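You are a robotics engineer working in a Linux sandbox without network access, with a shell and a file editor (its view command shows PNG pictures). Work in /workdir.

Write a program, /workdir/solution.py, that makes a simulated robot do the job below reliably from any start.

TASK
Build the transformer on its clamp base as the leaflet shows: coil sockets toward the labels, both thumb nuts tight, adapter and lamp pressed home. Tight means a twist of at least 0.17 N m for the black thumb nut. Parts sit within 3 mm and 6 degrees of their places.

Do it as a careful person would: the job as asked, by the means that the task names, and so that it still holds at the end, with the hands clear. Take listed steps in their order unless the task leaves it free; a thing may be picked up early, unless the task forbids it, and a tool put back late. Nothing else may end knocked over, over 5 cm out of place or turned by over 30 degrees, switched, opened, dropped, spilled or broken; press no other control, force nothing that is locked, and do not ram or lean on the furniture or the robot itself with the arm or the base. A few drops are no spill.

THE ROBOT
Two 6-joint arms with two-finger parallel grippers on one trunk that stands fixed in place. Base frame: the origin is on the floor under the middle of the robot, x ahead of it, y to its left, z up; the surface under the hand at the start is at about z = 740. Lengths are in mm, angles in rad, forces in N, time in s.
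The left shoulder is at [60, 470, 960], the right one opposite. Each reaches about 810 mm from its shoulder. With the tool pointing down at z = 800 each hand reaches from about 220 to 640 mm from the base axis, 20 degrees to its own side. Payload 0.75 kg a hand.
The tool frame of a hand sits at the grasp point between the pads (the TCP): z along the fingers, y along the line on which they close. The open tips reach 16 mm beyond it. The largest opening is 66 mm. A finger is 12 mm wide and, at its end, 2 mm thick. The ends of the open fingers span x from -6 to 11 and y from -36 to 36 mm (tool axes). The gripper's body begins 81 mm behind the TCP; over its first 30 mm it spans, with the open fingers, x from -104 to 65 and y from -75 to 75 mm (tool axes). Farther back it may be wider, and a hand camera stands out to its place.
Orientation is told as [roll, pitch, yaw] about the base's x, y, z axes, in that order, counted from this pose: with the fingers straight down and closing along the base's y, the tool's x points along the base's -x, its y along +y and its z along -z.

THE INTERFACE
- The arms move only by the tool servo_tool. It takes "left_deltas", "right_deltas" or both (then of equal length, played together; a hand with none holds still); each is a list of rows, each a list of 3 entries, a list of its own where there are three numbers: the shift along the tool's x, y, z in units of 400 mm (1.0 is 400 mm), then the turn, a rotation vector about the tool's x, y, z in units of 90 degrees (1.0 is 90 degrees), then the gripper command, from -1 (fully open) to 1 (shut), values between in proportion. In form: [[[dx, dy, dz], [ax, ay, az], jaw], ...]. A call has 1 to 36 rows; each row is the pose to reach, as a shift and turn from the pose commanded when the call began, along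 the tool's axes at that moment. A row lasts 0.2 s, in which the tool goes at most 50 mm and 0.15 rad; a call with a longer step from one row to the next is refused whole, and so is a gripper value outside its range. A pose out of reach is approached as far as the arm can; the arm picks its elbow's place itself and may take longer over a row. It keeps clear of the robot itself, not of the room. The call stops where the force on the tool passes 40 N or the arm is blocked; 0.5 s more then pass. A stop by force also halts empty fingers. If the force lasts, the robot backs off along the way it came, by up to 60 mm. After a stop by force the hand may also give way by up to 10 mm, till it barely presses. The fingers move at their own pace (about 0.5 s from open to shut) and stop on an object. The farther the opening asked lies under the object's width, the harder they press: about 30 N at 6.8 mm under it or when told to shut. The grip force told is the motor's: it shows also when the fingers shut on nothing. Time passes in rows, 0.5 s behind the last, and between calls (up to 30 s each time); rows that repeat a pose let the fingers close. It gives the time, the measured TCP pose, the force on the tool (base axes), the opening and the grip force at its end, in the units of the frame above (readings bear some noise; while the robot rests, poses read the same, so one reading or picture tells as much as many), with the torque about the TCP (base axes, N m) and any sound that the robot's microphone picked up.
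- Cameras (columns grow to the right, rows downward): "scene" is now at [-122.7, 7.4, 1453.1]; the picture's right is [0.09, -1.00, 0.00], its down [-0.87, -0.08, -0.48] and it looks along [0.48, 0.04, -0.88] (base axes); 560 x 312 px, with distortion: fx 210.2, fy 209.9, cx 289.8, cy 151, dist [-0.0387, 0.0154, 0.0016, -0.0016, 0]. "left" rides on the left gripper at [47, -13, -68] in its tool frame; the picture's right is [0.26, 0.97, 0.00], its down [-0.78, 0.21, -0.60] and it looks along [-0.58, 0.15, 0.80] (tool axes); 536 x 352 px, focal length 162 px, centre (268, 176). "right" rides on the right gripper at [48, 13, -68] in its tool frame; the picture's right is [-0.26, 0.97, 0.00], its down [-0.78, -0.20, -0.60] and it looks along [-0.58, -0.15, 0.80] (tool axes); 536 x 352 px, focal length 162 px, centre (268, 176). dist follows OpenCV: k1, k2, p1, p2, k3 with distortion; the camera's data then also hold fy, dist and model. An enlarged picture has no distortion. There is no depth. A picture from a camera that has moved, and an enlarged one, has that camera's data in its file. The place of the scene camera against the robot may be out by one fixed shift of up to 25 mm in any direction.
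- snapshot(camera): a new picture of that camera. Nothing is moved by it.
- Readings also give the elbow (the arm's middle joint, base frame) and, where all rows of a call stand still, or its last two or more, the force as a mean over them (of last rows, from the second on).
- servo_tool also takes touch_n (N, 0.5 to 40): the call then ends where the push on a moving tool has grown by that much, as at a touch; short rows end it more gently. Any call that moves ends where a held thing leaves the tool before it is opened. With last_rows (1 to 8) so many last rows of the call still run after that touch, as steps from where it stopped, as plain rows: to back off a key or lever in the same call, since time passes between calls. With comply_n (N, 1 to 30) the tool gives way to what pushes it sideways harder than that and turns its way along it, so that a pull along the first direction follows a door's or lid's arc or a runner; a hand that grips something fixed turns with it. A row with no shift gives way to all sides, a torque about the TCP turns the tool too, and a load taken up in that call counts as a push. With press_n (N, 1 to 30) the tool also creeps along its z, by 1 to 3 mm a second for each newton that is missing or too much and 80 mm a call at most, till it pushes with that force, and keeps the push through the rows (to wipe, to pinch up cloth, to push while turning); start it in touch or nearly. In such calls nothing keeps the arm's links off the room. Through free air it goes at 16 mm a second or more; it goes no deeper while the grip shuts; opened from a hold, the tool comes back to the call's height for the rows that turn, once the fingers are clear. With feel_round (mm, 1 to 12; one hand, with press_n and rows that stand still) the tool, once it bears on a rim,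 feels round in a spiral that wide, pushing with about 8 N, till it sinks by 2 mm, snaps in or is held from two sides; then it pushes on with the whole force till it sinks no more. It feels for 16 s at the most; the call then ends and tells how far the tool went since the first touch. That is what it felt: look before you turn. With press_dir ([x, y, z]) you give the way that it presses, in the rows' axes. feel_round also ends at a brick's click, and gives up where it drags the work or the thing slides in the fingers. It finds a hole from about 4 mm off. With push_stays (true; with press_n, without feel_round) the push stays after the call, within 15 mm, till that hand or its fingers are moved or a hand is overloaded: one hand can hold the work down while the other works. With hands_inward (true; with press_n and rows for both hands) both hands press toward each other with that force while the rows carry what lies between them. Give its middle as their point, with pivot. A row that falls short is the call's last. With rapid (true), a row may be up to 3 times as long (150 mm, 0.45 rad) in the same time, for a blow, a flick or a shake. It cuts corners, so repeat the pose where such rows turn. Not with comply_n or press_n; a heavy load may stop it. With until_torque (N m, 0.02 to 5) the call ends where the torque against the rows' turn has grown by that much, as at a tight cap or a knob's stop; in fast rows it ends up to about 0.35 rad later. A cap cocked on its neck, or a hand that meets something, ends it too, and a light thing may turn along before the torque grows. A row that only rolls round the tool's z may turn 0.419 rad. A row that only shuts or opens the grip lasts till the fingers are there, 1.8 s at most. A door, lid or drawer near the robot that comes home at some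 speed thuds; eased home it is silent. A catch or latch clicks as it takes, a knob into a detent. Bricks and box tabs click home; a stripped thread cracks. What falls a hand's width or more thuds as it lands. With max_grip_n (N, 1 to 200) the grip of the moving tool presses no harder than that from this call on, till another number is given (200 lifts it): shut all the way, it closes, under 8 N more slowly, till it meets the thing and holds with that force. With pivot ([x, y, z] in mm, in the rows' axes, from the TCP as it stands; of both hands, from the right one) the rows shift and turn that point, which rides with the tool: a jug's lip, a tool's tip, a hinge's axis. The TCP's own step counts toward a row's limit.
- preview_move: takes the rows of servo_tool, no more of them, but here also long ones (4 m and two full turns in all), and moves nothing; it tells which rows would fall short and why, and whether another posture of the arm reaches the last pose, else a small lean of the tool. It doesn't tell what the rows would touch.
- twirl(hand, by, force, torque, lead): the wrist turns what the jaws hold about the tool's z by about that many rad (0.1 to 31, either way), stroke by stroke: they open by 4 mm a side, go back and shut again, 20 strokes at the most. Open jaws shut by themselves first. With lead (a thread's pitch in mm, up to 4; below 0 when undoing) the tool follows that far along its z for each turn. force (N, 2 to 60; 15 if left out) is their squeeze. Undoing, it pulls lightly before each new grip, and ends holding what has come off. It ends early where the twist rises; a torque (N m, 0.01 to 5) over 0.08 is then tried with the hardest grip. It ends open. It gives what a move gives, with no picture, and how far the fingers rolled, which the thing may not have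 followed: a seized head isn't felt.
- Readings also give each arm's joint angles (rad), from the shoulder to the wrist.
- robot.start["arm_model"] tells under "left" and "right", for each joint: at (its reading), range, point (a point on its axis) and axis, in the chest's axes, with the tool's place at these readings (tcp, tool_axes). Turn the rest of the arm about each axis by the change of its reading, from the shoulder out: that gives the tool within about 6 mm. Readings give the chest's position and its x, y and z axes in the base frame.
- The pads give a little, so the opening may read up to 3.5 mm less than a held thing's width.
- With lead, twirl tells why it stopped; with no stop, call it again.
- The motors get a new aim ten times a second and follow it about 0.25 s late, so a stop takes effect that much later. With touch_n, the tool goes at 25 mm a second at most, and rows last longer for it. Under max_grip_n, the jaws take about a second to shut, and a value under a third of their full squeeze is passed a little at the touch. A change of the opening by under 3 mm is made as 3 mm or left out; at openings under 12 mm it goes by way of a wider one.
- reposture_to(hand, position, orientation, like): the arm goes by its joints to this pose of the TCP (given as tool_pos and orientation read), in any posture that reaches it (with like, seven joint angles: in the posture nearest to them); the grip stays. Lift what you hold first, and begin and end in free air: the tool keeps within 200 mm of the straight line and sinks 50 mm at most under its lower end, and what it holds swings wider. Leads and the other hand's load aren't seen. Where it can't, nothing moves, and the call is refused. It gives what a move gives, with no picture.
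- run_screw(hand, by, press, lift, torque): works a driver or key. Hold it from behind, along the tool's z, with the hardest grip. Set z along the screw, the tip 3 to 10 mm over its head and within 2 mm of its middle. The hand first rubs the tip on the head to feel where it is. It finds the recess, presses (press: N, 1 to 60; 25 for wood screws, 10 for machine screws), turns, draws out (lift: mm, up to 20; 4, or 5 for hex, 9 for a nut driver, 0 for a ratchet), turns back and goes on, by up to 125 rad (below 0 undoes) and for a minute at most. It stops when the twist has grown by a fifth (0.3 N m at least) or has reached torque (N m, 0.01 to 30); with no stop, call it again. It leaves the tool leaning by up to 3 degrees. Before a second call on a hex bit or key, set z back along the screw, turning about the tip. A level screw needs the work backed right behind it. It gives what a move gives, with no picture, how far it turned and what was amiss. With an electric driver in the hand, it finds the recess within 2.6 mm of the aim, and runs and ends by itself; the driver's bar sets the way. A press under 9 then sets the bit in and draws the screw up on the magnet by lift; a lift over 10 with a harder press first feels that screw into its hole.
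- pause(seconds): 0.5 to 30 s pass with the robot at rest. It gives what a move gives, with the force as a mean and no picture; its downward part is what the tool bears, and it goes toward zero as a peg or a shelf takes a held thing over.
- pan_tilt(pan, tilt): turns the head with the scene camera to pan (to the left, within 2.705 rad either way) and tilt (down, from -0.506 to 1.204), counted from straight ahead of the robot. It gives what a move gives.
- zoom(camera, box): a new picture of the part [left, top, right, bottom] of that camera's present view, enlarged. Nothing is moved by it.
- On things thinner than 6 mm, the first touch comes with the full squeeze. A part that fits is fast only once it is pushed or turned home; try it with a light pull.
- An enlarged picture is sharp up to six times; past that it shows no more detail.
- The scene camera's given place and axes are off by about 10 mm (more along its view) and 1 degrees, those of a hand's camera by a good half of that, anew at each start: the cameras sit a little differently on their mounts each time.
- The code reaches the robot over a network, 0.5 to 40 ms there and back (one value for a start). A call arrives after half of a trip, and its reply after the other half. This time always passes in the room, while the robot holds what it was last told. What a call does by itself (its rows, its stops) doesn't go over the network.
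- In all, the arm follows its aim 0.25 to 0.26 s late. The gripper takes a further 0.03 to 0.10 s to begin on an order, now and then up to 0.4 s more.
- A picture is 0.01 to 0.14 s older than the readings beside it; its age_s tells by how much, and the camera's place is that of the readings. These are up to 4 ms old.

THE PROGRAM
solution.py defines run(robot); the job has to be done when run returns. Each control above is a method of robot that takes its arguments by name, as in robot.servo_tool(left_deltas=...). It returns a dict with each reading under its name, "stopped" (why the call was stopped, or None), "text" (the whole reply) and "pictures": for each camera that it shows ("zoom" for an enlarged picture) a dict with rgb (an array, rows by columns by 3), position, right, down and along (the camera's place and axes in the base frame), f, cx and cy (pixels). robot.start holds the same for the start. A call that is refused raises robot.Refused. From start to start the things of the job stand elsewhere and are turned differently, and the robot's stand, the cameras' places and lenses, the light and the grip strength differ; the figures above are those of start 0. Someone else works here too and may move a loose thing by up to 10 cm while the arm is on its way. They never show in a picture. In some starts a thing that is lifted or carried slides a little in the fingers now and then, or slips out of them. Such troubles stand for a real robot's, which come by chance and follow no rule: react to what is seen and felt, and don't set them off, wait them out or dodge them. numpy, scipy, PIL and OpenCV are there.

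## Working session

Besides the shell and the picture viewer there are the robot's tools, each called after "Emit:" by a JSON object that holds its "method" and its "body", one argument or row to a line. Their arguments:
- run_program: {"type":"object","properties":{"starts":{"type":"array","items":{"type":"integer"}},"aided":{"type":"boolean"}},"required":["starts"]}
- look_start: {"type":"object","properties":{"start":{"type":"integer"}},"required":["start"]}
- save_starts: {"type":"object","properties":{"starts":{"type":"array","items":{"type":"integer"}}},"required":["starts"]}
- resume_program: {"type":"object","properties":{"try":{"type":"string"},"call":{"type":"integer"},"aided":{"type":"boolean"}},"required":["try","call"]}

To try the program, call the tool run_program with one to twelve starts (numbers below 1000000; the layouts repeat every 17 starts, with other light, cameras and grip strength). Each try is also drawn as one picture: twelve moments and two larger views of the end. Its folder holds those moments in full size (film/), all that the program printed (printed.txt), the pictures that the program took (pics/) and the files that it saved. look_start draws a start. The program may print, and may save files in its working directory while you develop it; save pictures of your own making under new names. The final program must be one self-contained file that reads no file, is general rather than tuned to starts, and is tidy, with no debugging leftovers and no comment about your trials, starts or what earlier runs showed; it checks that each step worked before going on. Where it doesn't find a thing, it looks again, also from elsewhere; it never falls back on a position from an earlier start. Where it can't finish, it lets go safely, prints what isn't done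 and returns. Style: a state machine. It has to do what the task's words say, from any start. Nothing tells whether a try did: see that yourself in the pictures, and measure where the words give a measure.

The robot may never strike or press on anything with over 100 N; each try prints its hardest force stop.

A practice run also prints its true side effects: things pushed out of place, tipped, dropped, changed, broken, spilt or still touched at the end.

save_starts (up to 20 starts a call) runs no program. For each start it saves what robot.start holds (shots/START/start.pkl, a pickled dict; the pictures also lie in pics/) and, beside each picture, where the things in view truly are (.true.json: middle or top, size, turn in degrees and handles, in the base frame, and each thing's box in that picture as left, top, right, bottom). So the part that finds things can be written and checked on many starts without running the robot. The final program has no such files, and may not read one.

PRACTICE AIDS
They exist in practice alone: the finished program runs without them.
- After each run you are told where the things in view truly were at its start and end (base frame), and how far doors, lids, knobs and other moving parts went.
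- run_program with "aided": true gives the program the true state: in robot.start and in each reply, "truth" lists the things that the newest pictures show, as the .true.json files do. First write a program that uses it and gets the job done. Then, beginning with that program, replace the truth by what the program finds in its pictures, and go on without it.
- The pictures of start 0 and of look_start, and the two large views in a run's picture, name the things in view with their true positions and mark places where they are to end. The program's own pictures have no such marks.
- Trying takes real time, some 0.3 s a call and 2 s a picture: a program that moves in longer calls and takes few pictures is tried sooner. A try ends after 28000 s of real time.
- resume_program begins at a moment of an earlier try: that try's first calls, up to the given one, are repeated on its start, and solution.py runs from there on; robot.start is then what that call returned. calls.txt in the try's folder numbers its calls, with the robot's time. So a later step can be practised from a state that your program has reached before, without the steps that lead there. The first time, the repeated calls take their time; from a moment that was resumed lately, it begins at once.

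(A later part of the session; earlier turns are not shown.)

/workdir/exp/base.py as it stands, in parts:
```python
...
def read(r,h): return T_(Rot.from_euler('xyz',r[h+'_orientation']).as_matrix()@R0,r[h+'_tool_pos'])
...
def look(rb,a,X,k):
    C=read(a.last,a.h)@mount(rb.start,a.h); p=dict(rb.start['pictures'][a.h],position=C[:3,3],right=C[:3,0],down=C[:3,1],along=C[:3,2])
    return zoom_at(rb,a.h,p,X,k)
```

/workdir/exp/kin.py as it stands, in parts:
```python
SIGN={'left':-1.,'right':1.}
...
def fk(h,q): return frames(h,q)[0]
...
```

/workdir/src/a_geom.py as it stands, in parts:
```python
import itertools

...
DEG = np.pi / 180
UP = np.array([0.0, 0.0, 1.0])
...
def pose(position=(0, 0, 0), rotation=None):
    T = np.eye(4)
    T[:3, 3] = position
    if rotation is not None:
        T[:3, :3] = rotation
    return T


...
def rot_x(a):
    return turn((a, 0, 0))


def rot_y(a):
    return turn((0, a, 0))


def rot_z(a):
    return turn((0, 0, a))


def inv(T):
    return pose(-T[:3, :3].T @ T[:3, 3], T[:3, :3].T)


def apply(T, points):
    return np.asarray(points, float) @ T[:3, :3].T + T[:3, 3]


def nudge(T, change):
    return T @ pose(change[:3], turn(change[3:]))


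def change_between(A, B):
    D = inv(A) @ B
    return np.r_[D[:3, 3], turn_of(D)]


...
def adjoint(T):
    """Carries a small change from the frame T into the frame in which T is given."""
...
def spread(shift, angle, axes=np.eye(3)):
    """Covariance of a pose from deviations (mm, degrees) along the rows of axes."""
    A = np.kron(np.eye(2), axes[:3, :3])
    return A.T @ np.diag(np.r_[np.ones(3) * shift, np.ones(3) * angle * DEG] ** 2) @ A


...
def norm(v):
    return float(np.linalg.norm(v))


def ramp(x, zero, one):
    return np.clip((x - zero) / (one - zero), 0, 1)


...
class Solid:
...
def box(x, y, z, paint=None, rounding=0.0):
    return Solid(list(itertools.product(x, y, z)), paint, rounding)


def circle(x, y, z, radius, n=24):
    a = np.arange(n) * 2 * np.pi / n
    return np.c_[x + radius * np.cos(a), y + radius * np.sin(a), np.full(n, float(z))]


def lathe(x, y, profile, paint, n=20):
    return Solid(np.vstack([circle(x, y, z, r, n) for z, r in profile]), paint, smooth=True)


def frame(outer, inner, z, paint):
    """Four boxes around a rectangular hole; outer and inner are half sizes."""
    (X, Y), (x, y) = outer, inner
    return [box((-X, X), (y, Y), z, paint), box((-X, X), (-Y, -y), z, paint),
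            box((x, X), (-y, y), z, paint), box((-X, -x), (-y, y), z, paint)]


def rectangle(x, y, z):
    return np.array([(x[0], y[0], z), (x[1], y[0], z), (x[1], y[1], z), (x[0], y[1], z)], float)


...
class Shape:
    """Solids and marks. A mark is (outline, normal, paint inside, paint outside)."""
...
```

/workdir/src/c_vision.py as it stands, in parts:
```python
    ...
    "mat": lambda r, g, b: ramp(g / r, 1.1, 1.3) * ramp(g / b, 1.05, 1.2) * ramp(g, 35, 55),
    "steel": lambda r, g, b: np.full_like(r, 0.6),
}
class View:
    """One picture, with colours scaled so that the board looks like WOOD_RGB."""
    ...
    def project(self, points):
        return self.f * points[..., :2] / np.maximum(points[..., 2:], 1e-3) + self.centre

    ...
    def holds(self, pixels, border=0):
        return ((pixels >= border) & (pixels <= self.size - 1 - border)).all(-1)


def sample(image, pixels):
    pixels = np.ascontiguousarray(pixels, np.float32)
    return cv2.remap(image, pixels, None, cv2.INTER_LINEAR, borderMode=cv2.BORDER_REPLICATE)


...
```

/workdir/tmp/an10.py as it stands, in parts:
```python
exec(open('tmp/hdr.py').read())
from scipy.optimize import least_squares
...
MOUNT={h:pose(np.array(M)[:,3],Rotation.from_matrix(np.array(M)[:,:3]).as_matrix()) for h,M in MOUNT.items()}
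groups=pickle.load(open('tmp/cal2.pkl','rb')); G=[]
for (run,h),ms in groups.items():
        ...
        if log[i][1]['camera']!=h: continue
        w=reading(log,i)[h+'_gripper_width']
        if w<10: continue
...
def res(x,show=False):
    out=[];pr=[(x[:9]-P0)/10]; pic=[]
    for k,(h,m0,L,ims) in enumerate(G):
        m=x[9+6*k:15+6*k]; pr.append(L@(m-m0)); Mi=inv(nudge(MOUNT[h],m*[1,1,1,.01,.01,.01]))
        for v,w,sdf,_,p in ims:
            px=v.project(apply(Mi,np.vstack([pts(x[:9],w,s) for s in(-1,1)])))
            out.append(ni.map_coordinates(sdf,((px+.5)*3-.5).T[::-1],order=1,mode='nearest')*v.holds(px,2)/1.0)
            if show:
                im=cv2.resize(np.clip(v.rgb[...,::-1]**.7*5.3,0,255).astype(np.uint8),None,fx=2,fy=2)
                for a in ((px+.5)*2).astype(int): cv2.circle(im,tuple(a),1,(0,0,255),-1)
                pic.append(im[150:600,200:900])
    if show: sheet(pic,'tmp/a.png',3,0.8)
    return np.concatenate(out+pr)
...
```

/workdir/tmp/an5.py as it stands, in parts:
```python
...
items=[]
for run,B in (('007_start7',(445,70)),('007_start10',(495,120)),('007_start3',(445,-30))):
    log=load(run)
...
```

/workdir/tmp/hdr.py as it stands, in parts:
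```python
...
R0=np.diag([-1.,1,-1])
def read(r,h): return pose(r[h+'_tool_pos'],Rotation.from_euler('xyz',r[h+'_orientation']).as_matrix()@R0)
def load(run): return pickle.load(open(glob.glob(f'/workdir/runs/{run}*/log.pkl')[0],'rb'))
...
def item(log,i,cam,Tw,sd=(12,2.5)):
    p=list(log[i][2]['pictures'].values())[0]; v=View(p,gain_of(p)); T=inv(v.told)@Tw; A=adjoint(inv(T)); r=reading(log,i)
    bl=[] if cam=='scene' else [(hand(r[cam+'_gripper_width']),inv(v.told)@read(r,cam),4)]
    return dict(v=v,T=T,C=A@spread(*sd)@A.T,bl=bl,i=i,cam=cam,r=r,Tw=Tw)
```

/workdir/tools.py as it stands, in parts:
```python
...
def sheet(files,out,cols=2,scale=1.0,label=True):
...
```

```bash
cd /workdir && python - <<'E'
import pickle,numpy as np
exec(open('exp/base.py').read()); exec(open('exp/kin.py').read())
np.set_printoptions(precision=1,suppress=True,linewidth=200)
for s in (0,4):
  D=pickle.load(open(f'runs/009_start{s}/d.pkl','rb'))
  for h in SIGN:
    E=np.array([(qc-q)*1000 for tag,hh,t,qc,q,F,st in D if hh==h and tag=='tri'])
    dn=E[15:21]; up=E[30:36]; print(s,h,'f',(up.mean(0)-dn.mean(0))/2,'mid',(up.mean(0)+dn.mean(0))/2,'sd',up.std(0),dn.std(0))
    S=np.array([(qc-q)*1000 for tag,hh,t,qc,q,F,st in D if hh==h and tag=='step']); print('   step f',(S[1]-S[0])/2,'mid',(S[1]+S[0])/2)
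for i,(tag,h,t,qc,q,F,st) in enumerate(D):
    if h=='right' and tag=='press': print(round(fk(h,qc)[2,3],1),fk(h,q)[:3,3],(qc-q)*1000,F[:3])
log=pickle.load(open('runs/007_start7/log.pkl','rb'))
Q=np.array([r['left_joint angles'] for n,k,r,t in log if 'left_tool_pos' in r]); Q=np.unique(Q,axis=0)
for j in (0,1,3,4,5,6):
    st=np.linspace(1.2,3.2,20001)/1000; a=np.abs(np.exp(2j*np.pi*Q[:,j][:,None]/st).mean(0)); print(j,st[a.argmax()]*1000,a.max())
E
```

```text
0 left f [ 3.  19.3  4.9  2.2  4.7  3.3] mid [ 0.4 -6.3  0.6  5.  -3.1 -0.4] sd [1.2 0.5 1.1 2.  1.9 3.4] [1.7 1.1 1.8 1.3 1.1 2.3]
   step f [ 3.2 18.8  9.3  6.7  5.3  1.4] mid [-1.5 -4.1  1.2  8.1 -6.9 -3.6]
0 right f [ 2.3 11.3  6.6  1.5  6.8  1.4] mid [-1.6  3.5 -2.  -1.1  5.  -3.7] sd [1.8 1.8 1.3 2.4 1.4 5. ] [2.1 2.3 1.4 3.4 1.1 5.9]
   step f [ 5.3 12.7 10.1  1.5  6.7 10.1] mid [-1.6  3.5 -4.   1.2  8.  -6.1]
4 left f [ 2.9 18.   8.8  2.   2.1  0.5] mid [ 0.2 -7.6 -1.   8.7 -3.2 -1. ] sd [1.7 1.7 2.2 1.6 3.4 2.7] [1.9 2.1 2.5 2.5 2.3 3.2]
   step f [ 4.5 20.1  4.6  4.7  8.4  6.9] mid [-1.2 -4.9 -3.   8.7 -0.9 -4.3]
4 right f [ 1.1 10.8  6.4  4.8  6.5 -1.9] mid [ 0.5  2.5 -0.5  2.3  4.5 -1.5] sd [2.2 1.5 1.1 2.3 2.1 4.5] [1.8 2.  1.1 2.5 1.3 4.4]
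   step f [ 4.1 15.9  5.   4.5  2.8  3.8] mid [ 5.3 -4.2 -1.9  8.3 13.  -4.8]
775.0 [ 241.5 -198.6  780.3] [  7.3  14.5   3.4  20.8   2.7 -11.7] [2.2 2.4 5. ]
772.0 [ 241.3 -198.7  777.3] [  7.   15.    2.5  21.1   3.1 -12.5] [0.6 2.1 5.1]
769.0 [ 240.3 -199.5  773.1] [  5.8  11.1   3.   21.2  -0.7 -13.9] [-0.2 -1.   4.9]
766.0 [ 240.4 -199.   770.3] [  5.9  11.5   3.4  19.5   0.1 -12.5] [ 0.6 -1.1  4. ]
763.0 [ 240.3 -199.1  767.2] [  5.8  11.6   2.7  19.8   0.8 -13. ] [-0.6 -1.2  4.9]
760.0 [ 240.4 -199.3  763.7] [  5.5  10.3   2.3  22.9   2.2 -15.9] [-1.7 -1.5  4.9]
757.0 [ 240.2 -199.2  761.4] [  4.8  12.6   2.1  23.2   0.1 -17. ] [-1.7 -1.5  5.3]
754.0 [ 240.6 -199.   758.5] [  6.4  12.3   3.2  20.7  -0.5 -13.4] [ 0.7 -1.1  5.5]
751.0 [ 240.4 -198.9  756.9] [  5.7  16.9   2.9  20.9  -4.7 -14.3] [-0.3 -0.9  7.5]
748.0 [ 240.4 -198.9  756.8] [  5.7  26.1   2.5  20.9 -13.5 -14.3] [-0.5 -3.1  9.7]
745.0 [ 240.5 -198.9  756.8] [  5.9  35.5   2.2  20.9 -22.6 -14. ] [-0.6 -3.2 12. ]
742.0 [ 240.5 -198.9  756.8] [  5.9  45.1   1.6  20.9 -31.6 -14. ] [-1.1 -2.5 12.5]
739.0 [ 240.5 -198.9  756.8] [  5.9  54.7   0.9  20.9 -40.6 -14. ] [-1.7 -3.9 13.1]
736.0 [ 240.5 -198.9  756.8] [  5.9  64.4   0.1  20.9 -49.4 -14. ] [-1.4 -3.3 11.7]
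733.0 [ 240.5 -198.9  756.8] [  5.9  74.1  -0.8  20.9 -58.2 -14. ] [-1.5 -3.6 11.6]
736.0 [ 240.4 -198.9  756.8] [  5.7  64.5  -0.1  20.9 -49.3 -14.3] [ 0.1 -1.3  3.8]
739.0 [ 240.  -199.7  756.6] [  5.2  54.4   0.3  23.5 -43.6 -18.1] [ 3.1  3.7 -4. ]
742.0 [ 238.7 -201.1  756.7] [  4.7  45.7  -0.3  21.5 -42.1 -20.8] [ 6.7  6.  -6.6]
745.0 [ 238.3 -202.2  757.6] [  5.6  38.4   1.4  20.9 -43.6 -14.3] [ 4.7  5.2 -8.6]
748.0 [ 238.1 -202.6  760.9] [  6.1  38.9   2.3  19.4 -47.7 -10.4] [ 3.8  5.5 -8.3]
751.0 [ 237.8 -202.8  764.7] [  5.7  41.8   1.5  19.  -49.8 -10.4] [ 3.9  6.6 -7.9]
754.0 [ 237.7 -203.2  767.5] [  6.5  42.   -0.2  17.9 -47.5  -5.6] [ 2.4  4.  -8.3]
757.0 [ 237.4 -203.5  769.9] [  6.5  39.7   0.8  16.6 -48.8  -4.3] [ 3.3  3.5 -8.3]
760.0 [ 237.4 -203.7  772.2] [  5.7  37.2   1.3  19.8 -48.1  -7.8] [ 1.4  3.2 -8.3]
763.0 [ 237.3 -203.7  774.8] [  6.1  36.5   0.2  17.7 -44.6  -6.6] [ 3.4  2.7 -8.6]
0 1.7459 0.6338475199077274
1 2.3422 0.5502976659257651
3 2.3411 0.5147562551769463
4 1.2361 0.4534351117953892
5 2.3415 0.5723586000368854
6 2.3418 0.6078121953760764
```

```bash
cd /workdir && rm -f tmp/a.png; cat > tmp/an11.py <<'E'
exec(open('tmp/hdr.py').read())
groups=pickle.load(open('tmp/cal2.pkl','rb'))
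ims=[]
for run,h,c in (('007_start10','left',(-195,87)),('007_start10','right',(235,90)),('007_start3','right',(235,90))):
    log=load(run); ms=groups[(run,h)]
    for z in ((0,10) if h=='left' else (19,)):
      got=[]
      for m in ms:
        v=View(list(log[m['i']][2]['pictures'].values())[0])
        gx,gy=np.meshgrid(np.arange(-100,100,.25)+c[0],np.arange(45,-45,-.25)+c[1]-10)
        P=apply(m['T'],np.stack([gx,gy,gx*0+z],-1)); px=v.project(P)
        if v.holds(px).mean()>.8:
            im=sample(v.rgb,px); got.append((-np.mean(im[...,0]>70)/P[...,2].mean(),len(got),im))
      got.sort(key=lambda g:g[:2])
      for g in got[:2]:
        im=np.clip(g[2][...,::-1]*1.1,0,255).astype(np.uint8).copy()
        for x in range(-100,100,10): cv2.line(im,(400+4*x,0),(400+4*x,360 if x%50==0 else 10),(255,0,0),1)
        for y in range(-40,41,10): cv2.line(im,(0,180-4*y),(800 if y==0 else 10,180-4*y),(255,0,0),1)
        cv2.putText(im,f'{run} {h} z={z}',(20,30),0,.6,(0,255,255)); ims.append(im)
sheet(ims,'tmp/a.png',2)
print([t for t in log[0][2]['truth'] if 'board' in t['name'] or 'leaflet' in t['name']])
E
python tmp/an11.py
```

```text
[{'name': 'transformer kit board', 'centre': [435.0, -30.0, 754.0], 'size': [620.0, 270.0, 29.0], 'yaw': -90.0, 'tilt': 0, 'foot_top_z': [740.0, 769.0]}, {'name': 'transformer leaflet', 'centre': [752.0, 125.0, 873.0], 'size': [420.0, 193.0, 265.0], 'yaw': -86.0, 'tilt': 0, 'foot_top_z': [740.0, 1005.0]}]
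```

View /workdir/tmp/a.png

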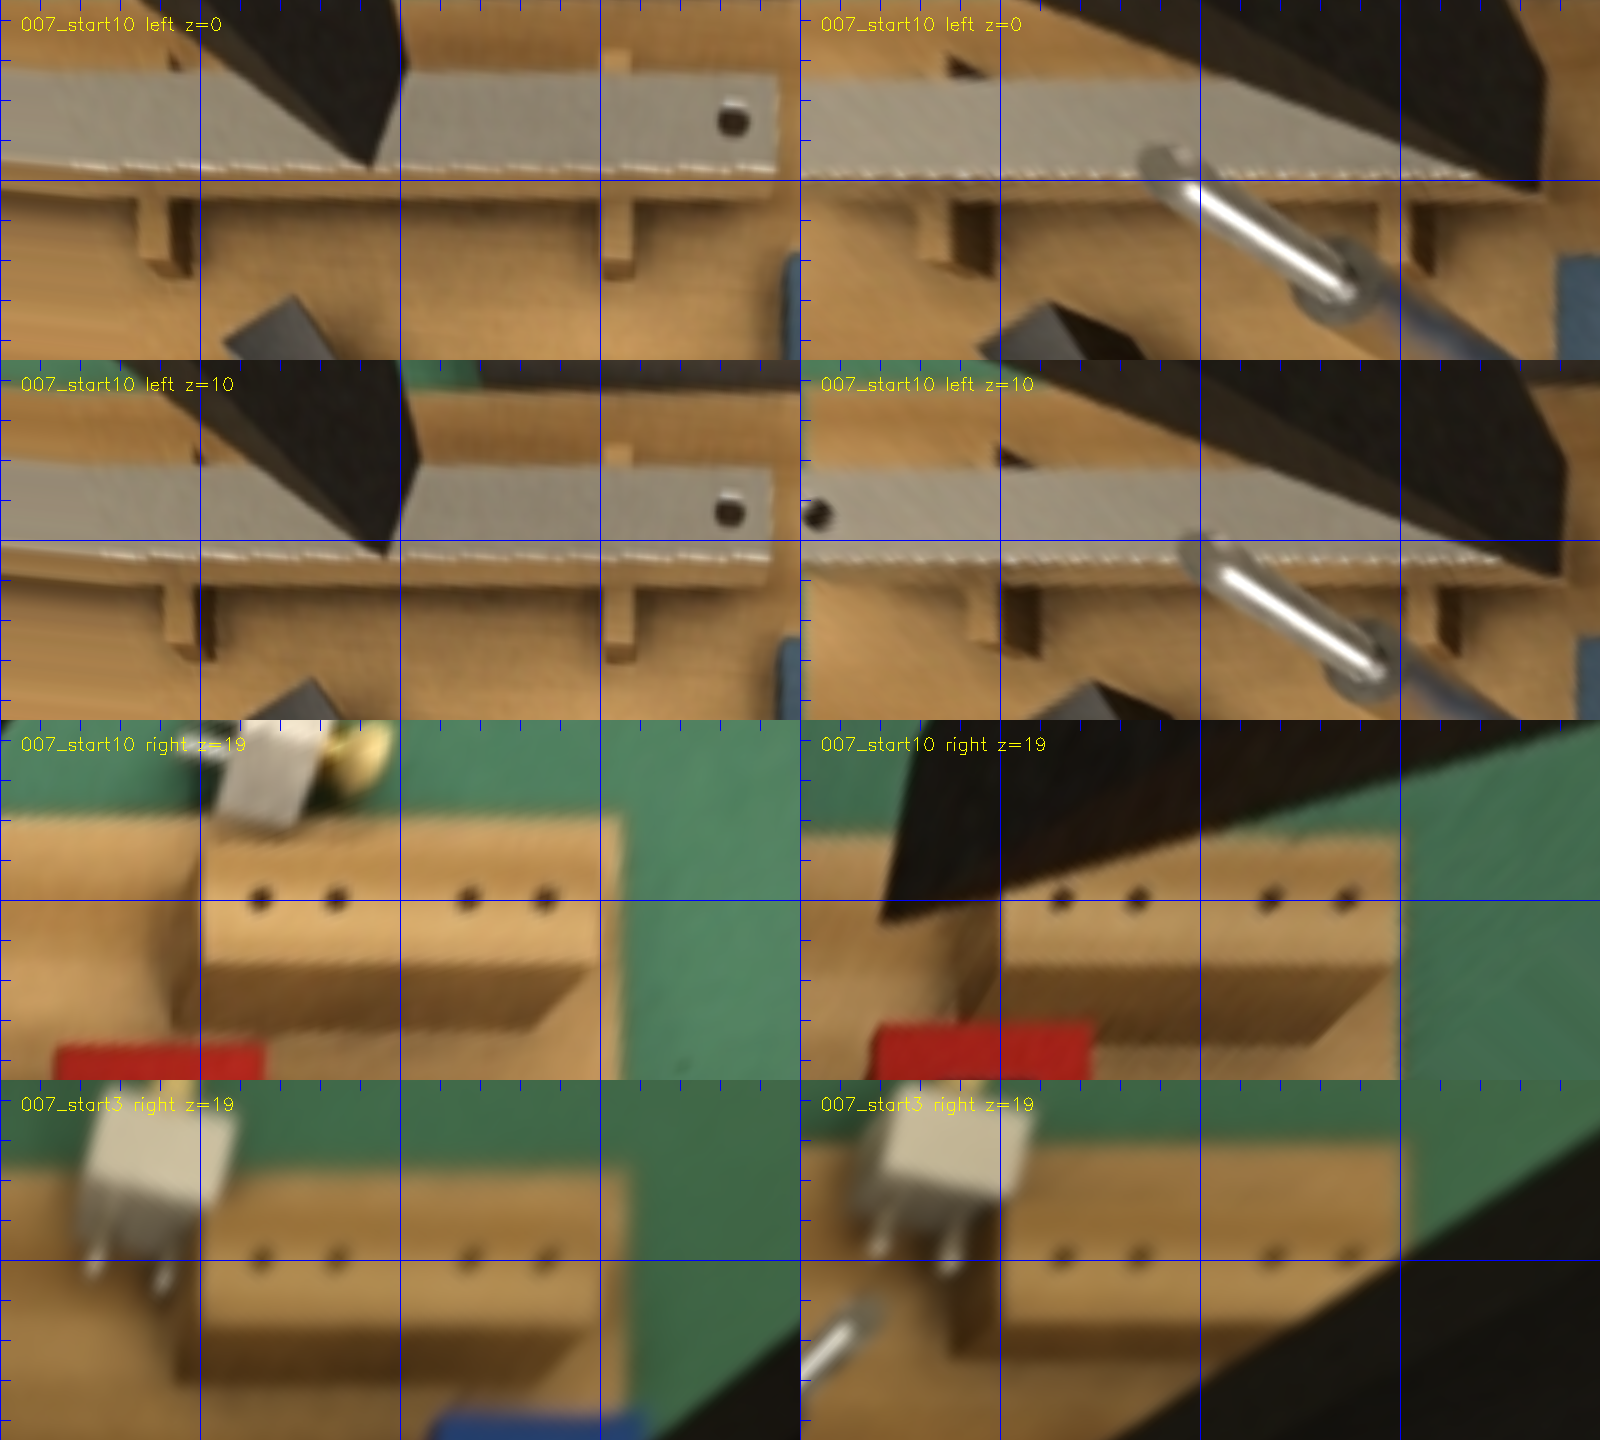

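```bash
cd /workdir && cat > src/b_parts.py <<'E'


# ---------------------------------------------------------------------------
# The kit. On the board and the base, x runs from the blue label to the red
# one and the labels lie toward -y.
# ---------------------------------------------------------------------------

TABLE_TOP, BOARD_TOP = 740.0, 749.0
POST_X, LEG_X, PIN_X, SOCKET_Y = 82.0, 35.0, 9.5, -36.5
POCKET_FLOOR, STUD_TOP = 12.0, 128.0
SIDES = (-1, 1)
LEVEL = np.eye(3)
HALF_TURN = [LEVEL, rot_z(np.pi)]
BRICK_TURNS = HALF_TURN + [rot_x(np.pi), rot_y(np.pi)]
X_AXIS, Y_AXIS, Z_AXIS = np.eye(3)


class Kind:
    """A sort of thing.

    colours: paints by which it is found.  rests: turns in which it can lie on a table.
    twins: turns that leave it the same.  grips: (point, closing axis, width, cost)."""

    def __init__(self, shape, colours, rests=(LEVEL,), twins=(LEVEL,), grips=(), weight=0.0, balance=(0, 0, 0)):
        self.shape, self.colours, self.rests, self.twins, self.grips = shape, colours, rests, twins, grips
        self.weight, self.balance = weight, np.array(balance, float)
        _, first = np.unique((shape.point / 4).round(), axis=0, return_index=True)
        boxes = [s.corners for s in shape.solids if not s.smooth]
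        self.skin = np.vstack([shape.point[first]] + boxes)


def make_board():
    solids = [box((-310, 310), (-135, 135), (-9, 0), "wood", 0.5), box((185, 285), (74, 106), (0, 20))]
    solids += [box((x - 3.5, x + 3.5), (63, 111), (0, 10)) for x in (-250, -140)]
    return Kind(Shape(solids, step=4), ["wood"])


def make_leaflet():
    tent = Solid([(x, y, z) for x in (-210, 210) for y, z in ((-96, 0), (96, 0), (0, 265))], "white")
    return Kind(Shape([tent], step=5), ["white"])


def make_base():
    solids = [box((-100, 100), (-52, 52), (0, 12), "navy", 1.0)]
    solids += frame((58.7, 24.4), (45.7, 10.7), (12, 30.7), "navy")
    for side in SIDES:
        solids += [lathe(side * POST_X, 0, [(12, 6), (103.3, 6)], "steel"),
                   lathe(side * POST_X, 0, [(103.3, 2.9), (STUD_TOP - 1, 2.9), (STUD_TOP, 1.9)], "steel")]
    marks = [(rectangle((-95.4, 95.4), (-49.3, -26.7), 12), UP, "white", "navy"),
             (rectangle((-92.2, -4.1), (-46.9, -29.2), 12), UP, "blue", "white"),
             (rectangle((4.1, 92.2), (-46.9, -29.2), 12), UP, "red", "white")]
    return Kind(Shape(solids, marks, step=2), ["navy", "red", "white"])


def make_core():
    solids = [box((-45, 45), (-10, 10), (-35, -15), "iron")]
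    solids += [box((x - 10, x + 10), (-10, 10), (-15, 35), "iron") for x in (-LEG_X, LEG_X)]
    grips = [((side * LEG_X, 0, z), X_AXIS, 20, 0) for side in SIDES for z in (0, 10, 22)]
    grips += [((x, 0, -25), Z_AXIS, 20, 0.3) for x in (-8, 0, 8)] + [((0, 0, -22), Y_AXIS, 20, 0.5)]
    grips += [((side * LEG_X, 0, 0), Y_AXIS, 20, 0.5) for side in SIDES]
    return Kind(Shape(solids), ["iron"], [LEVEL, rot_x(90 * DEG), rot_y(90 * DEG), rot_x(np.pi)],
                HALF_TURN, grips, weight=5.8, balance=(0, 0, -6.6))


def make_yoke():
    twins = [rot_x(k * 90 * DEG) @ twin for k in range(4) for twin in HALF_TURN]
    grips = [((x, 0, 0), axis, 20, 0) for x in (-24, -12, 0, 12, 24) for axis in (Y_AXIS, Z_AXIS)]
    return Kind(Shape([box((-45, 45), (-10, 10), (-10, 10), "iron", 0.5)]), ["iron"],
                [LEVEL, rot_y(90 * DEG)], twins, grips, weight=2.8)


def make_bar():
    marks = [(circle(side * POST_X, 0, 5 * face, 3.75, 16), face * UP, "steel", "white")
             for side in SIDES for face in SIDES]
    marks += [(rectangle((-92, 92), (-11, 11), 5 * face), face * UP, "white", "steel") for face in SIDES]
    grips = [((x, 0, 0), axis, width, abs(x) / 60)
             for x in (-36, -18, 0, 18, 36) for axis, width in ((Y_AXIS, 22), (Z_AXIS, 10))]
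    return Kind(Shape([box((-92, 92), (-11, 11), (-5, 5), "steel", 0.5)], marks), ["white"],
                [LEVEL, rot_x(90 * DEG)], BRICK_TURNS, grips, weight=1.1)


def make_coil(colour):
    bore = (10.75, 10.75)
    solids = frame((23, 23), bore, (18.8, 22), colour) + frame((23, 23), bore, (-22, -18.8), colour)
    solids += frame((21.4, 21.4), bore, (-18.8, 18.8), "copper")
    solids += [box((-23, 23), (-48, -23.2), (-22, 0.5), colour, 0.7)]
    marks = [(circle(side * PIN_X, SOCKET_Y, 0.5, radius, 16), UP, inside, outside) for side in SIDES
             for radius, inside, outside in ((2.35, "black", "white"), (3.7, "white", colour))]
    grips = [((0, y, z), X_AXIS, 46, cost) for y, z, cost in ((-4, 16, 0), (-4, 5, 0), (-35, -9, 0.3))]
    grips += [((0, 0, 16), Y_AXIS, 46, 0), ((0, 0, 12), Y_AXIS, 46, 0)]
    grips += [((x, y, 0), Z_AXIS, 44, 0.3) for x, y in ((-16, 0), (16, 0), (0, 16))]
    rests = [LEVEL, rot_x(np.pi), rot_y(90 * DEG), rot_y(-90 * DEG), rot_x(-90 * DEG), rot_x(90 * DEG)]
    return Kind(Shape(solids, marks), [colour, "copper"], rests, [LEVEL], grips, weight=1.2, balance=(0, -4, -1))


def make_module(colour, head):
    solids = [box((-17, 17), (-8.5, 8.5), (-11, 11), colour, 1.2)] + head
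    solids += [lathe(side * PIN_X, 0, [(-26, 0.8), (-24.5, 1.9), (-11, 1.9)], "steel", 12) for side in SIDES]
    grips = [((0, 0, z), X_AXIS, 34, abs(z) / 20) for z in (0, 3)] + [((0, 0, 3), Y_AXIS, 17, 0.3)]
    return Kind(Shape(solids, step=1), [colour], [rot_x(90 * DEG), rot_y(90 * DEG)], HALF_TURN, grips, weight=0.2)


def make_adapter():
    return make_module("black", [lathe(0, 0, [(11, 6), (14, 6)], "steel"),
                                 lathe(0, 0, [(14, 4.8), (25.3, 4.8)], "steel")])


def make_lamp():
    bulb = [(23 + 6.1 * np.sin(a), 6.1 * np.cos(a)) for a in np.linspace(-1.2, 1.2, 6)]
    return make_module("white", [lathe(0, 0, [(11, 5), (17, 5)], "steel"), lathe(0, 0, bulb, "bulb", 12)])


def make_nut():
    marks = [(circle(0, 0, 7.5 * face, 3.35, 16), face * UP, "steel", "black") for face in SIDES]
    twins = [rot_z(k * 30 * DEG) @ flip for k in range(12) for flip in (LEVEL, rot_x(np.pi))]
    grips = [((0, 0, 0), rot_z(k * 30 * DEG)[:, 0], 24.4, 0) for k in range(6)]
    grips += [(rot_z(k * 30 * DEG) @ (0, 4, 0), Z_AXIS, 15, 0.3) for k in range(12)]
    return Kind(Shape([lathe(0, 0, [(-7.5, 12.3), (7.5, 12.3)], "black", 24)], marks, step=1), ["black"],
                [LEVEL, rot_x(90 * DEG)], twins, grips, weight=0.1)


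BOARD, LEAFLET, BASE = make_board(), make_leaflet(), make_base()
CORE, YOKE, BAR, NUT = make_core(), make_yoke(), make_bar(), make_nut()
BLUE_COIL, RED_COIL, ADAPTER, LAMP = make_coil("blue"), make_coil("red"), make_adapter(), make_lamp()
HOLDER_SLOTS = [pose((x, 90, 31)) for x in (209, 261)]


# ---------------------------------------------------------------------------
# The hand, in tool axes
# ---------------------------------------------------------------------------

FULL_OPENING = 66.0
FINGERTIP = np.array([3.2, 0.0, 16.4])
# Cross-sections of a finger: z, half width inside, half width outside, inner y, outer y.
FINGER_SECTIONS = np.array([(16.4, 4.95, 4.95, 0.33, 1.65), (-48, 27.9, 18.4, 6.4, 29.4), (-78, 26, 24, 6.4, 30)])


def finger_section(z, side, opening):
    inner, outer, near, far = (np.interp(-z, -FINGER_SECTIONS[:, 0], column) for column in FINGER_SECTIONS.T[1:])
    return np.array([(FINGERTIP[0] + x, side * (opening / 2 + y), z)
                     for x, y in ((-inner, near), (inner, near), (outer, far), (-outer, far))])


@functools.lru_cache(32)
def fingers(opening):
    """The fingers as the hand's camera sees them."""
    solids = []
    for side in SIDES:
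        tip, slim, wide, root = (finger_section(z, side, opening) for z in (16.4, -20, -48, -78))
        knuckle = [(3 + 26 * np.cos(a), side * (opening / 2 + y), -54 + 26 * np.sin(a))
                   for a in np.arange(12) * 30 * DEG for y in (7, 30)]
        solids += [Solid(np.vstack([tip, slim]), "finger"), Solid(np.vstack([slim, wide])),
                   Solid(np.vstack([root, knuckle]))]
    return Shape(solids, step=0.8)


def box_skin(x, y, z, step=15):
    grid = np.array(list(itertools.product(*(np.linspace(a, b, int(np.ceil((b - a) / step)) + 1) for a, b in (x, y, z)))))
    return grid[np.isclose(grid[:, :, None], np.array([x, y, z])).any(2).sum(1) >= 2]


@functools.lru_cache(64)
def hand_skin(side, opening):
    """Points on the hand, and the room in mm that each must keep."""
    parts = []
    for z in (16.4, 13, 9, 4, -2, -8, -15, -22, -30, -39, -48, -58, -68):
        for finger in SIDES:
            ring = finger_section(z, finger, opening)
            if z < 0:
                ring = np.vstack([ring, (ring + np.roll(ring, 1, 0))[1:] / 2])
            parts.append((ring, 1 if z > 0 else 3))
    camera_y = (-26, -6) if side == "left" else (6, 26)
    parts += [(box_skin((-17, 31), (-76, 76), (-101, -77)), 6), (box_skin((-41, 11), (-22, 22), (-136, -102), 18), 6),
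              (box_skin((-116, -41), (-21, 21), (-141, -99)), 6), (box_skin((42, 64), camera_y, (-96, -72), 12), 6)]
    return np.vstack([p for p, _ in parts]), np.concatenate([np.full(len(p), room) for p, room in parts])
E
cat > src/d_belief.py <<'E'


# ---------------------------------------------------------------------------
# What the robot believes: a tree of poses under one Kalman filter
# ---------------------------------------------------------------------------

class Belief:
    def __init__(self):
        self.nodes, self.covariance = [], np.zeros((0, 0))

    def add(self, node, covariance):
        self.nodes.append(node)
        self.covariance = np.pad(self.covariance, (0, 6))
        self.covariance[-6:, -6:] = covariance
        return slice(len(self.covariance) - 6, len(self.covariance))

    def slope(self, node):
        """How a node's pose, in world axes, follows the filter's state."""
        J = np.zeros((6, len(self.covariance)))
        while node:
            J[:, node.slot] = node.slope()
            node = node.parent
        return J

    def link(self, origin, node):
        """The pose of node as seen from origin, its slope and its covariance."""
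        H = adjoint(inv(node.place)) @ (self.slope(node) - self.slope(origin))
        covariance = H @ self.covariance @ H.T + spread(0.01, 0.005)
        return (inv(origin.place) if origin else np.eye(4)) @ node.place, H, covariance

    def correct(self, H, information, pull, floor):
        """Takes in a fit; floor is the error that no number of edge points removes."""
        soften = np.linalg.inv(np.eye(6) + information @ floor)
        information, pull = soften @ information, soften @ pull
        cross = self.covariance @ H.T
        gain = cross @ np.linalg.inv(np.eye(6) + information @ H @ cross)
        self.covariance -= gain @ information @ cross.T
        self.covariance = (self.covariance + self.covariance.T) / 2
        change = gain @ pull
        for node in self.nodes:
            node.shift(change[node.slot])


class Node:
    """A pose, given in the frame of its parent."""

    def __init__(self, belief, parent, local, covariance):
        self.belief, self.parent, self.local = belief, parent, local
        self.slot = belief.add(self, covariance)

    @property
    def place(self):
        return self.parent.place @ self.local if self.parent else self.local

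    def slope(self):
        return adjoint(self.place)

    def shift(self, change):
        self.local = nudge(self.local, change)

    def doubt(self, covariance):
        self.belief.covariance[self.slot, self.slot] += covariance

    def fade(self, kept, covariance):
        """Lets the node's pose relax toward its parent's, and renews its scatter."""
        self.local = nudge(np.eye(4), kept * change_between(np.eye(4), self.local))
        self.belief.covariance[self.slot] *= kept
        self.belief.covariance[:, self.slot] *= kept
        self.doubt((1 - kept ** 2) * covariance)

    def hang_on(self, parent):
        """Changes the parent and keeps the place."""
        self.local, H, _ = self.belief.link(parent, self)
        self.parent = parent
        P = self.belief.covariance
        P[self.slot] = H @ P
        P[:, self.slot] = P @ H.T

    def put(self, parent, local, covariance):
        """Starts afresh from a new pose."""
        self.fade(0, covariance)
        self.parent, self.local = parent, local


class Thing(Node):
    def __init__(self, belief, name, kind):
        super().__init__(belief, None, np.eye(4), spread(1, 1))
        self.name, self.kind, self.known = name, kind, False

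    @property
    def shape(self):
        return self.kind.shape

    @property
    def middle(self):
        return apply(self.place, self.shape.middle)
E
cat > src/e_arm.py <<'E'


# ---------------------------------------------------------------------------
# Kinematics, for whole arrays of postures at once
# ---------------------------------------------------------------------------

SHOULDERS = {"left": np.array([60.0, 470.0, 960.0]), "right": np.array([60.0, -470.0, 960.0])}
UPPER_ARM, ELBOW_SET, FOREARM, HAND_LENGTH = np.hypot(60, 300), np.arctan2(60, 300), 300.0, 199.7
TOOL_IN_WRIST, TOOL_DOWN = rot_y(90 * DEG), rot_y(np.pi)
LOWEST = np.array([-2.0, -1.5, 0.42, -2.9, 0.22, -2.95])
HIGHEST = np.array([2.0, 1.15, 2.95, 2.9, 2.0, 2.95])


def spin(axis, angles):
    i, j = (axis + 1) % 3, (axis + 2) % 3
    R = np.zeros(np.shape(angles) + (3, 3))
    R[..., axis, axis] = 1
    R[..., i, i] = R[..., j, j] = np.cos(angles)
    R[..., j, i] = np.sin(angles)
    R[..., i, j] = -R[..., j, i]
    return R


def chain(q):
    """Tool pose, elbow, wrist and joint axes, from the shoulder."""
    q = np.moveaxis(np.asarray(q, float), -1, 0)
    waist = spin(2, q[0])
    elbow = waist @ spin(1, q[1]) @ np.array([60.0, 0, 300])
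    forearm = waist @ spin(1, q[1] + q[2] - 90 * DEG)
    wrist = elbow + FOREARM * forearm[..., 0]
    pitched = forearm @ spin(0, q[3]) @ spin(1, q[4])
    T = np.zeros(q.shape[1:] + (4, 4))
    T[..., :3, :3] = pitched @ spin(0, q[5]) @ TOOL_IN_WRIST
    T[..., :3, 3], T[..., 3, 3] = wrist + HAND_LENGTH * pitched[..., 0], 1
    axes = [waist[..., 2], waist[..., 1], waist[..., 1], forearm[..., 0], pitched[..., 1], pitched[..., 0]]
    return T, elbow, wrist, np.stack(axes, -2)


def forward(q):
    return chain(q)[0]


def jacobian(q):
    """Change of the tool's pose, along its own axes, per change of each joint."""
    T, elbow, wrist, axes = chain(q)
    levers = T[:3, 3] - np.array([np.zeros(3), np.zeros(3), elbow, wrist, wrist, wrist])
    return np.hstack([np.cross(axes, levers) @ T[:3, :3], axes @ T[:3, :3]]).T


def inverse(T):
    """Joint angles with the elbow up and the wrist bent forward; a stretched arm if out of reach."""
    wrist = T[..., :3, 3] - HAND_LENGTH * T[..., :3, 2]
    out, up = np.hypot(wrist[..., 0], wrist[..., 1]), wrist[..., 2]
    cosine = (out ** 2 + up ** 2 - UPPER_ARM ** 2 - FOREARM ** 2) / (2 * UPPER_ARM * FOREARM)
    bend = np.arccos(np.clip(cosine, -1, 0.99))
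    waist = np.arctan2(wrist[..., 1], wrist[..., 0])
    lift = np.arctan2(out, up) - np.arctan2(FOREARM * np.sin(bend), UPPER_ARM + FOREARM * np.cos(bend))
    M = np.swapaxes(spin(2, waist) @ spin(1, lift + bend - 90 * DEG), -1, -2) @ T[..., :3, :3] @ TOOL_IN_WRIST.T
    return np.stack([waist, lift - ELBOW_SET, bend + ELBOW_SET, np.arctan2(M[..., 1, 0], -M[..., 2, 0]),
                     np.arccos(np.clip(M[..., 0, 0], -1, 1)), np.arctan2(M[..., 0, 1], M[..., 0, 2])], -1)


def strain(q):
    """A cost that rises toward the limits of the joints and is infinite near them."""
    spare = np.minimum(q - LOWEST, HIGHEST - q) - (0, 0.03, 0.1, 0.1, 0.08, 0.1)
    cost = (ramp(spare, 0.35, 0) ** 2).sum(-1) + 0.04 * q[..., 3] ** 2
    return np.where((spare > 0).all(-1), cost, np.inf)


def blend(A, B, part):
    return nudge(A, part * change_between(A, B))


# ---------------------------------------------------------------------------
# Driving an arm
# ---------------------------------------------------------------------------

class Setback(Exception):
    """A step has not worked; the job may go on after a fresh look."""


class Linkage(Node):
    """The joints: their readings, and the offsets by which the true angles differ."""

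    def __init__(self, belief, root, read):
        self.belief, self.parent, self.read, self.offsets = belief, root, read, np.zeros(6)
        self.slot = belief.add(self, np.diag([0.015, 0.02, 0.02, 0.03, 0.03, 0.03]) ** 2)

    @property
    def local(self):
        return forward(self.read + self.offsets)

    def slope(self):
        return adjoint(self.place) @ jacobian(self.read + self.offsets)

    def shift(self, change):
        self.offsets = self.offsets + change


class Drive:
    """How far the aim must lead each soft joint: its sag, plus its friction in the way it moves.

    Sag and friction grow with the load; a small Kalman filter per joint learns the rest."""

    STIFFNESS = np.array([100.0, 265, 227, 60, 100, 20])  # N m / rad
    FRICTION = np.array([3.0, 3.5, 5.0, 3.0, 4.5, 3.0]) / 1000
    DRIFT = np.diag([0.003, 0.001]) ** 2

    def __init__(self):
        self.learned, self.covariance = np.zeros((6, 2)), np.tile(2 * self.DRIFT, (6, 1, 1))

    def lead(self, q, way, push):
        """push is the force in N that the tool is to exert."""
        T, elbow, wrist, _ = chain(q)
        out = np.array([np.hypot(*wrist[:2]), np.hypot(*(wrist - elbow)[:2])]) / 500
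        bend = jacobian(q)[:3].T @ (push @ T[:3, :3]) / 1000 / self.STIFFNESS
        sag = np.r_[0, -0.008 * out[0], -0.008 * out[1], 0, 0, 0] + bend
        friction = self.FRICTION + np.r_[0, 0.017 * out[0], 0.004 * out[1], 0, 0, 0]
        return sag + self.learned[:, 0] + way * (friction + self.learned[:, 1])

    def learn(self, way, shortfall, distance):
        """Returns the part of the joints' shortfall that is real, not rounding of the encoders."""
        self.covariance += self.DRIFT * (0.01 + min(distance / 200, 1))
        H = np.c_[np.abs(way), way]
        cross = np.einsum("jab,jb->ja", self.covariance, H)
        gain = cross / ((cross * H).sum(1) + 0.0009 ** 2)[:, None]
        self.learned += gain * shortfall[:, None]
        self.learned[:, 1] = np.clip(self.learned[:, 1], -0.6 * self.FRICTION - (0, 0.004, 0, 0, 0, 0), 0.007)
        self.covariance -= gain[:, :, None] * cross[:, None, :]
        return (gain * H).sum(1) * shortfall


class Arm:
    CAMERAS = {
        "left": pose((47.4, -12.5, -68), Rotation.from_euler("ZX", (75.16, -36.63), degrees=True).as_matrix()),
        "right": pose((47.3, 12.5, -67.8), Rotation.from_euler("ZX", (104.84, -36.62), degrees=True).as_matrix())}
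    SLACK = spread(0.7, 0.2)
    ENCODER_STEP = 0.0023

    def __init__(self, robot, side, belief):
        self.robot, self.side = robot, side
        self.root = Node(belief, None, pose(SHOULDERS[side]), spread((3, 3, 4), 0.3))
        self.joints = Linkage(belief, self.root, self.reading(robot.start))
        self.tool = Node(belief, self.joints, np.eye(4), self.SLACK)
        self.camera = Node(belief, self.tool, self.CAMERAS[side], spread(5, 0.5))
        self.drive, self.push, self.way = Drive(), np.zeros(3), np.zeros(6)
        self.goal = self.joints.read
        self.aim = self.goal + self.drive.lead(self.goal, self.way, self.push)
        self.jaw, self.opening, self.load, self.reply = FULL_OPENING, robot.start[side + "_gripper_width"], None, robot.start

    @property
    def place(self):
        return self.tool.place

    @property
    def posture(self):
        return self.joints.read + self.joints.offsets

    def reading(self, reply):
        """The joint readings, refined by the finer reading of the tool's pose."""
        mirror = -1 if self.side == "left" else 1
        q = np.delete(reply[self.side + "_joint angles"], 2) * (mirror, 1, 1, mirror, 1, mirror)
        told = pose(reply[self.side + "_tool_pos"] - SHOULDERS[self.side],
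                    Rotation.from_euler("xyz", reply[self.side + "_orientation"]).as_matrix() @ TOOL_DOWN)
        weights = np.array([0.004] * 3 + [1.0] * 3)
        J, miss = jacobian(q) * weights[:, None], change_between(forward(q), told) * weights
        return q + np.linalg.solve(J.T @ J + np.eye(6), J.T @ miss)

    def posture_for(self, T):
        return inverse(inv(self.root.place) @ T @ inv(self.tool.local))

    def place_at(self, q):
        return self.root.place @ forward(q) @ self.tool.local

    def send(self, aims, jaws=None, **options):
        """Plays one row for each aim, split into as many rows and calls as the servo needs."""
        rows, last = [], self.aim
        for aim, jaw in zip(aims, jaws or [self.jaw] * len(aims)):
            step = change_between(forward(last), forward(aim))
            pure_roll = norm(step[:5] * (1, 1, 1, 200, 200)) < 1e-6
            count = int(max(norm(step[:3]) / 47, norm(step[3:]) / (0.41 if pure_roll else 0.142))) + 1
            rows += [(last + (aim - last) * (k + 1) / count, jaw) for k in range(count)]
            last = aim
        while rows:
            origin, deltas = forward(self.aim), []
            while rows and len(deltas) < 36 and not (deltas and norm(deltas[-1][1]) > 1.7):
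                self.aim, self.jaw = rows.pop(0)
                step = change_between(origin, forward(self.aim))
                deltas.append([list(step[:3] / 400), list(step[3:] / (90 * DEG)), 1 - 2 * self.jaw / FULL_OPENING])
            self.reply = self.robot.servo_tool(**{self.side + "_deltas": deltas}, **options)
            self.opening = self.reply[self.side + "_gripper_width"]
            if self.reply["stopped"]:
                self.aim = self.goal = self.reading(self.reply)
                self.note(self.aim)
                raise Setback(f"the {self.side} arm was stopped: {self.reply['stopped']}")
        return self.reading(self.reply)

    def note(self, read):
        distance = norm((read - self.joints.read) * (500, 500, 300, 200, 200, 100))
        self.tool.fade(np.exp(-(distance + min(distance, 3)) / 150), self.SLACK)
        self.joints.read = read

    def follow(self, postures, free=True, dwell=0):
        """Goes through the postures, a row for each. A move that is not free may meet resistance."""
        start = last = self.joints.read if free else self.goal
        aims, way = [], np.zeros(6)
        for goal in np.asarray(postures) - self.joints.offsets:
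            moving = np.abs(goal - last) > 0.0003
            way, last = np.where(moving, np.sign(goal - last), way), np.where(moving, goal, last)
            aims.append(goal + self.drive.lead(goal, way, self.push))
        read = self.send(aims + aims[-1:] * dwell)
        self.goal, self.way = goal, way
        if free:
            real = self.drive.learn(way, goal - read, norm((goal - start) * (500, 500, 300, 200, 200, 100)))
            read = np.clip(np.where(way, goal - real, start), read - 0.6 * self.ENCODER_STEP, read + 0.6 * self.ENCODER_STEP)
        self.note(read)

    def travel(self, waypoints):
        """Goes along straight lines in joint space, easing in and out of each."""
        postures, last = [], self.posture
        for q in waypoints:
            along_way = forward(np.linspace(last, q, 8))
            steps = np.array([change_between(a, b) for a, b in zip(along_way, along_way[1:])])
            rows = max(np.linalg.norm(steps[:, :3], axis=1).sum() / 34, np.linalg.norm(steps[:, 3:], axis=1).sum() / 0.115,
                       np.abs(q - last).max() / 0.14)
            speed = np.minimum(np.minimum(np.arange(int(rows) + 3) + 1, np.arange(int(rows) + 3)[::-1] + 0.7), 3)
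            postures += [last + (q - last) * part for part in speed.cumsum() / speed.sum()]
            last = q
        self.follow(postures, dwell=1)

    def slide(self, T, pace=10.0, free=True, dwell=0):
        """Takes the tool straight to T at pace mm a row."""
        start = self.place if free else self.place_at(self.goal + self.joints.offsets)
        step = change_between(start, T)
        count = int(max(norm(step[:3]), 120 * norm(step[3:])) / pace) + 1
        postures = np.array([self.posture_for(blend(start, T, (k + 1) / count)) for k in range(count)])
        beyond = np.maximum(LOWEST - postures, postures - HIGHEST).max() > 0.07
        if beyond or np.abs(np.diff(postures, axis=0, prepend=[self.posture])).max() > 1:
            raise Setback(f"the {self.side} arm cannot reach")
        self.follow(postures, free, dwell)

    def settle(self, T, within=0.6, pace=10.0):
        for _ in range(5):
            miss = change_between(self.place, T)
            if norm(miss[:3]) < within and norm(miss[3:]) < within / 50:
                break
            self.slide(T, pace, dwell=1)

    def set_jaw(self, opening, **options):
        """Opens or shuts the fingers while the joints rest in the middle of their friction."""
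        self.way, self.goal = np.zeros(6), self.joints.read
        aim = self.goal + self.drive.lead(self.goal, self.way, self.push)
        opening = float(np.clip(opening, 0, FULL_OPENING))
        read = self.send([aim] * 3, [self.jaw, opening, opening], **options)
        self.note(np.clip(self.goal, read - 0.6 * self.ENCODER_STEP, read + 0.6 * self.ENCODER_STEP))
E
sed -i 's/^import itertools/import functools\nimport itertools/' src/a_geom.py
python - <<'E'
s=open('/workdir/src/c_vision.py').read()
s=s.replace('''    "steel": lambda''','''    "finger": lambda r, g, b: ramp(np.maximum(np.maximum(r, g), b), 85, 60),
    "steel": lambda''')
open('/workdir/src/c_vision.py','w').write(s)
E
python - <<'E'
import time
t=time.time()
for f in 'a_geom b_parts c_vision d_belief e_arm'.split(): exec(open(f'/workdir/src/{f}.py').read())
print(time.time()-t)
np.set_printoptions(precision=4,suppress=True)
print(Arm.CAMERAS['left'],Arm.CAMERAS['right'])
q=np.array([.3,.2,1.4,.5,1.1,-.7]); print(inverse(forward(q))); 
print(jacobian(q)[:,3], change_between(forward(q),forward(q+[0,0,0,1e-5,0,0]))/1e-5)
print(len(hand_skin('left',30)[0]),[len(k.skin) for k in (CORE,YOKE,BAR,NUT,BLUE_COIL,LAMP)])
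t=time.time(); fingers(20.);print(time.time()-t)
E
```

```text
0.8255009651184082
[[  0.2561  -0.7757  -0.5767  47.4   ]
 [  0.9666   0.2055   0.1528 -12.5   ]
 [ -0.      -0.5966   0.8025 -68.    ]
 [  0.       0.       0.       1.    ]] [[ -0.2561  -0.7758  -0.5766  47.3   ]
 [  0.9666  -0.2056  -0.1528  12.5   ]
 [  0.      -0.5965   0.8026 -67.8   ]
 [  0.       0.       0.       1.    ]]
[ 0.3  0.2  1.4  0.5  1.1 -0.7]
[-114.6541  136.1221    0.       -0.6816   -0.5741    0.4536] [-114.6544  136.1218   -0.0008   -0.6816   -0.5741    0.4536]
310 [254, 124, 244, 128, 479, 134]
0.012527942657470703
```

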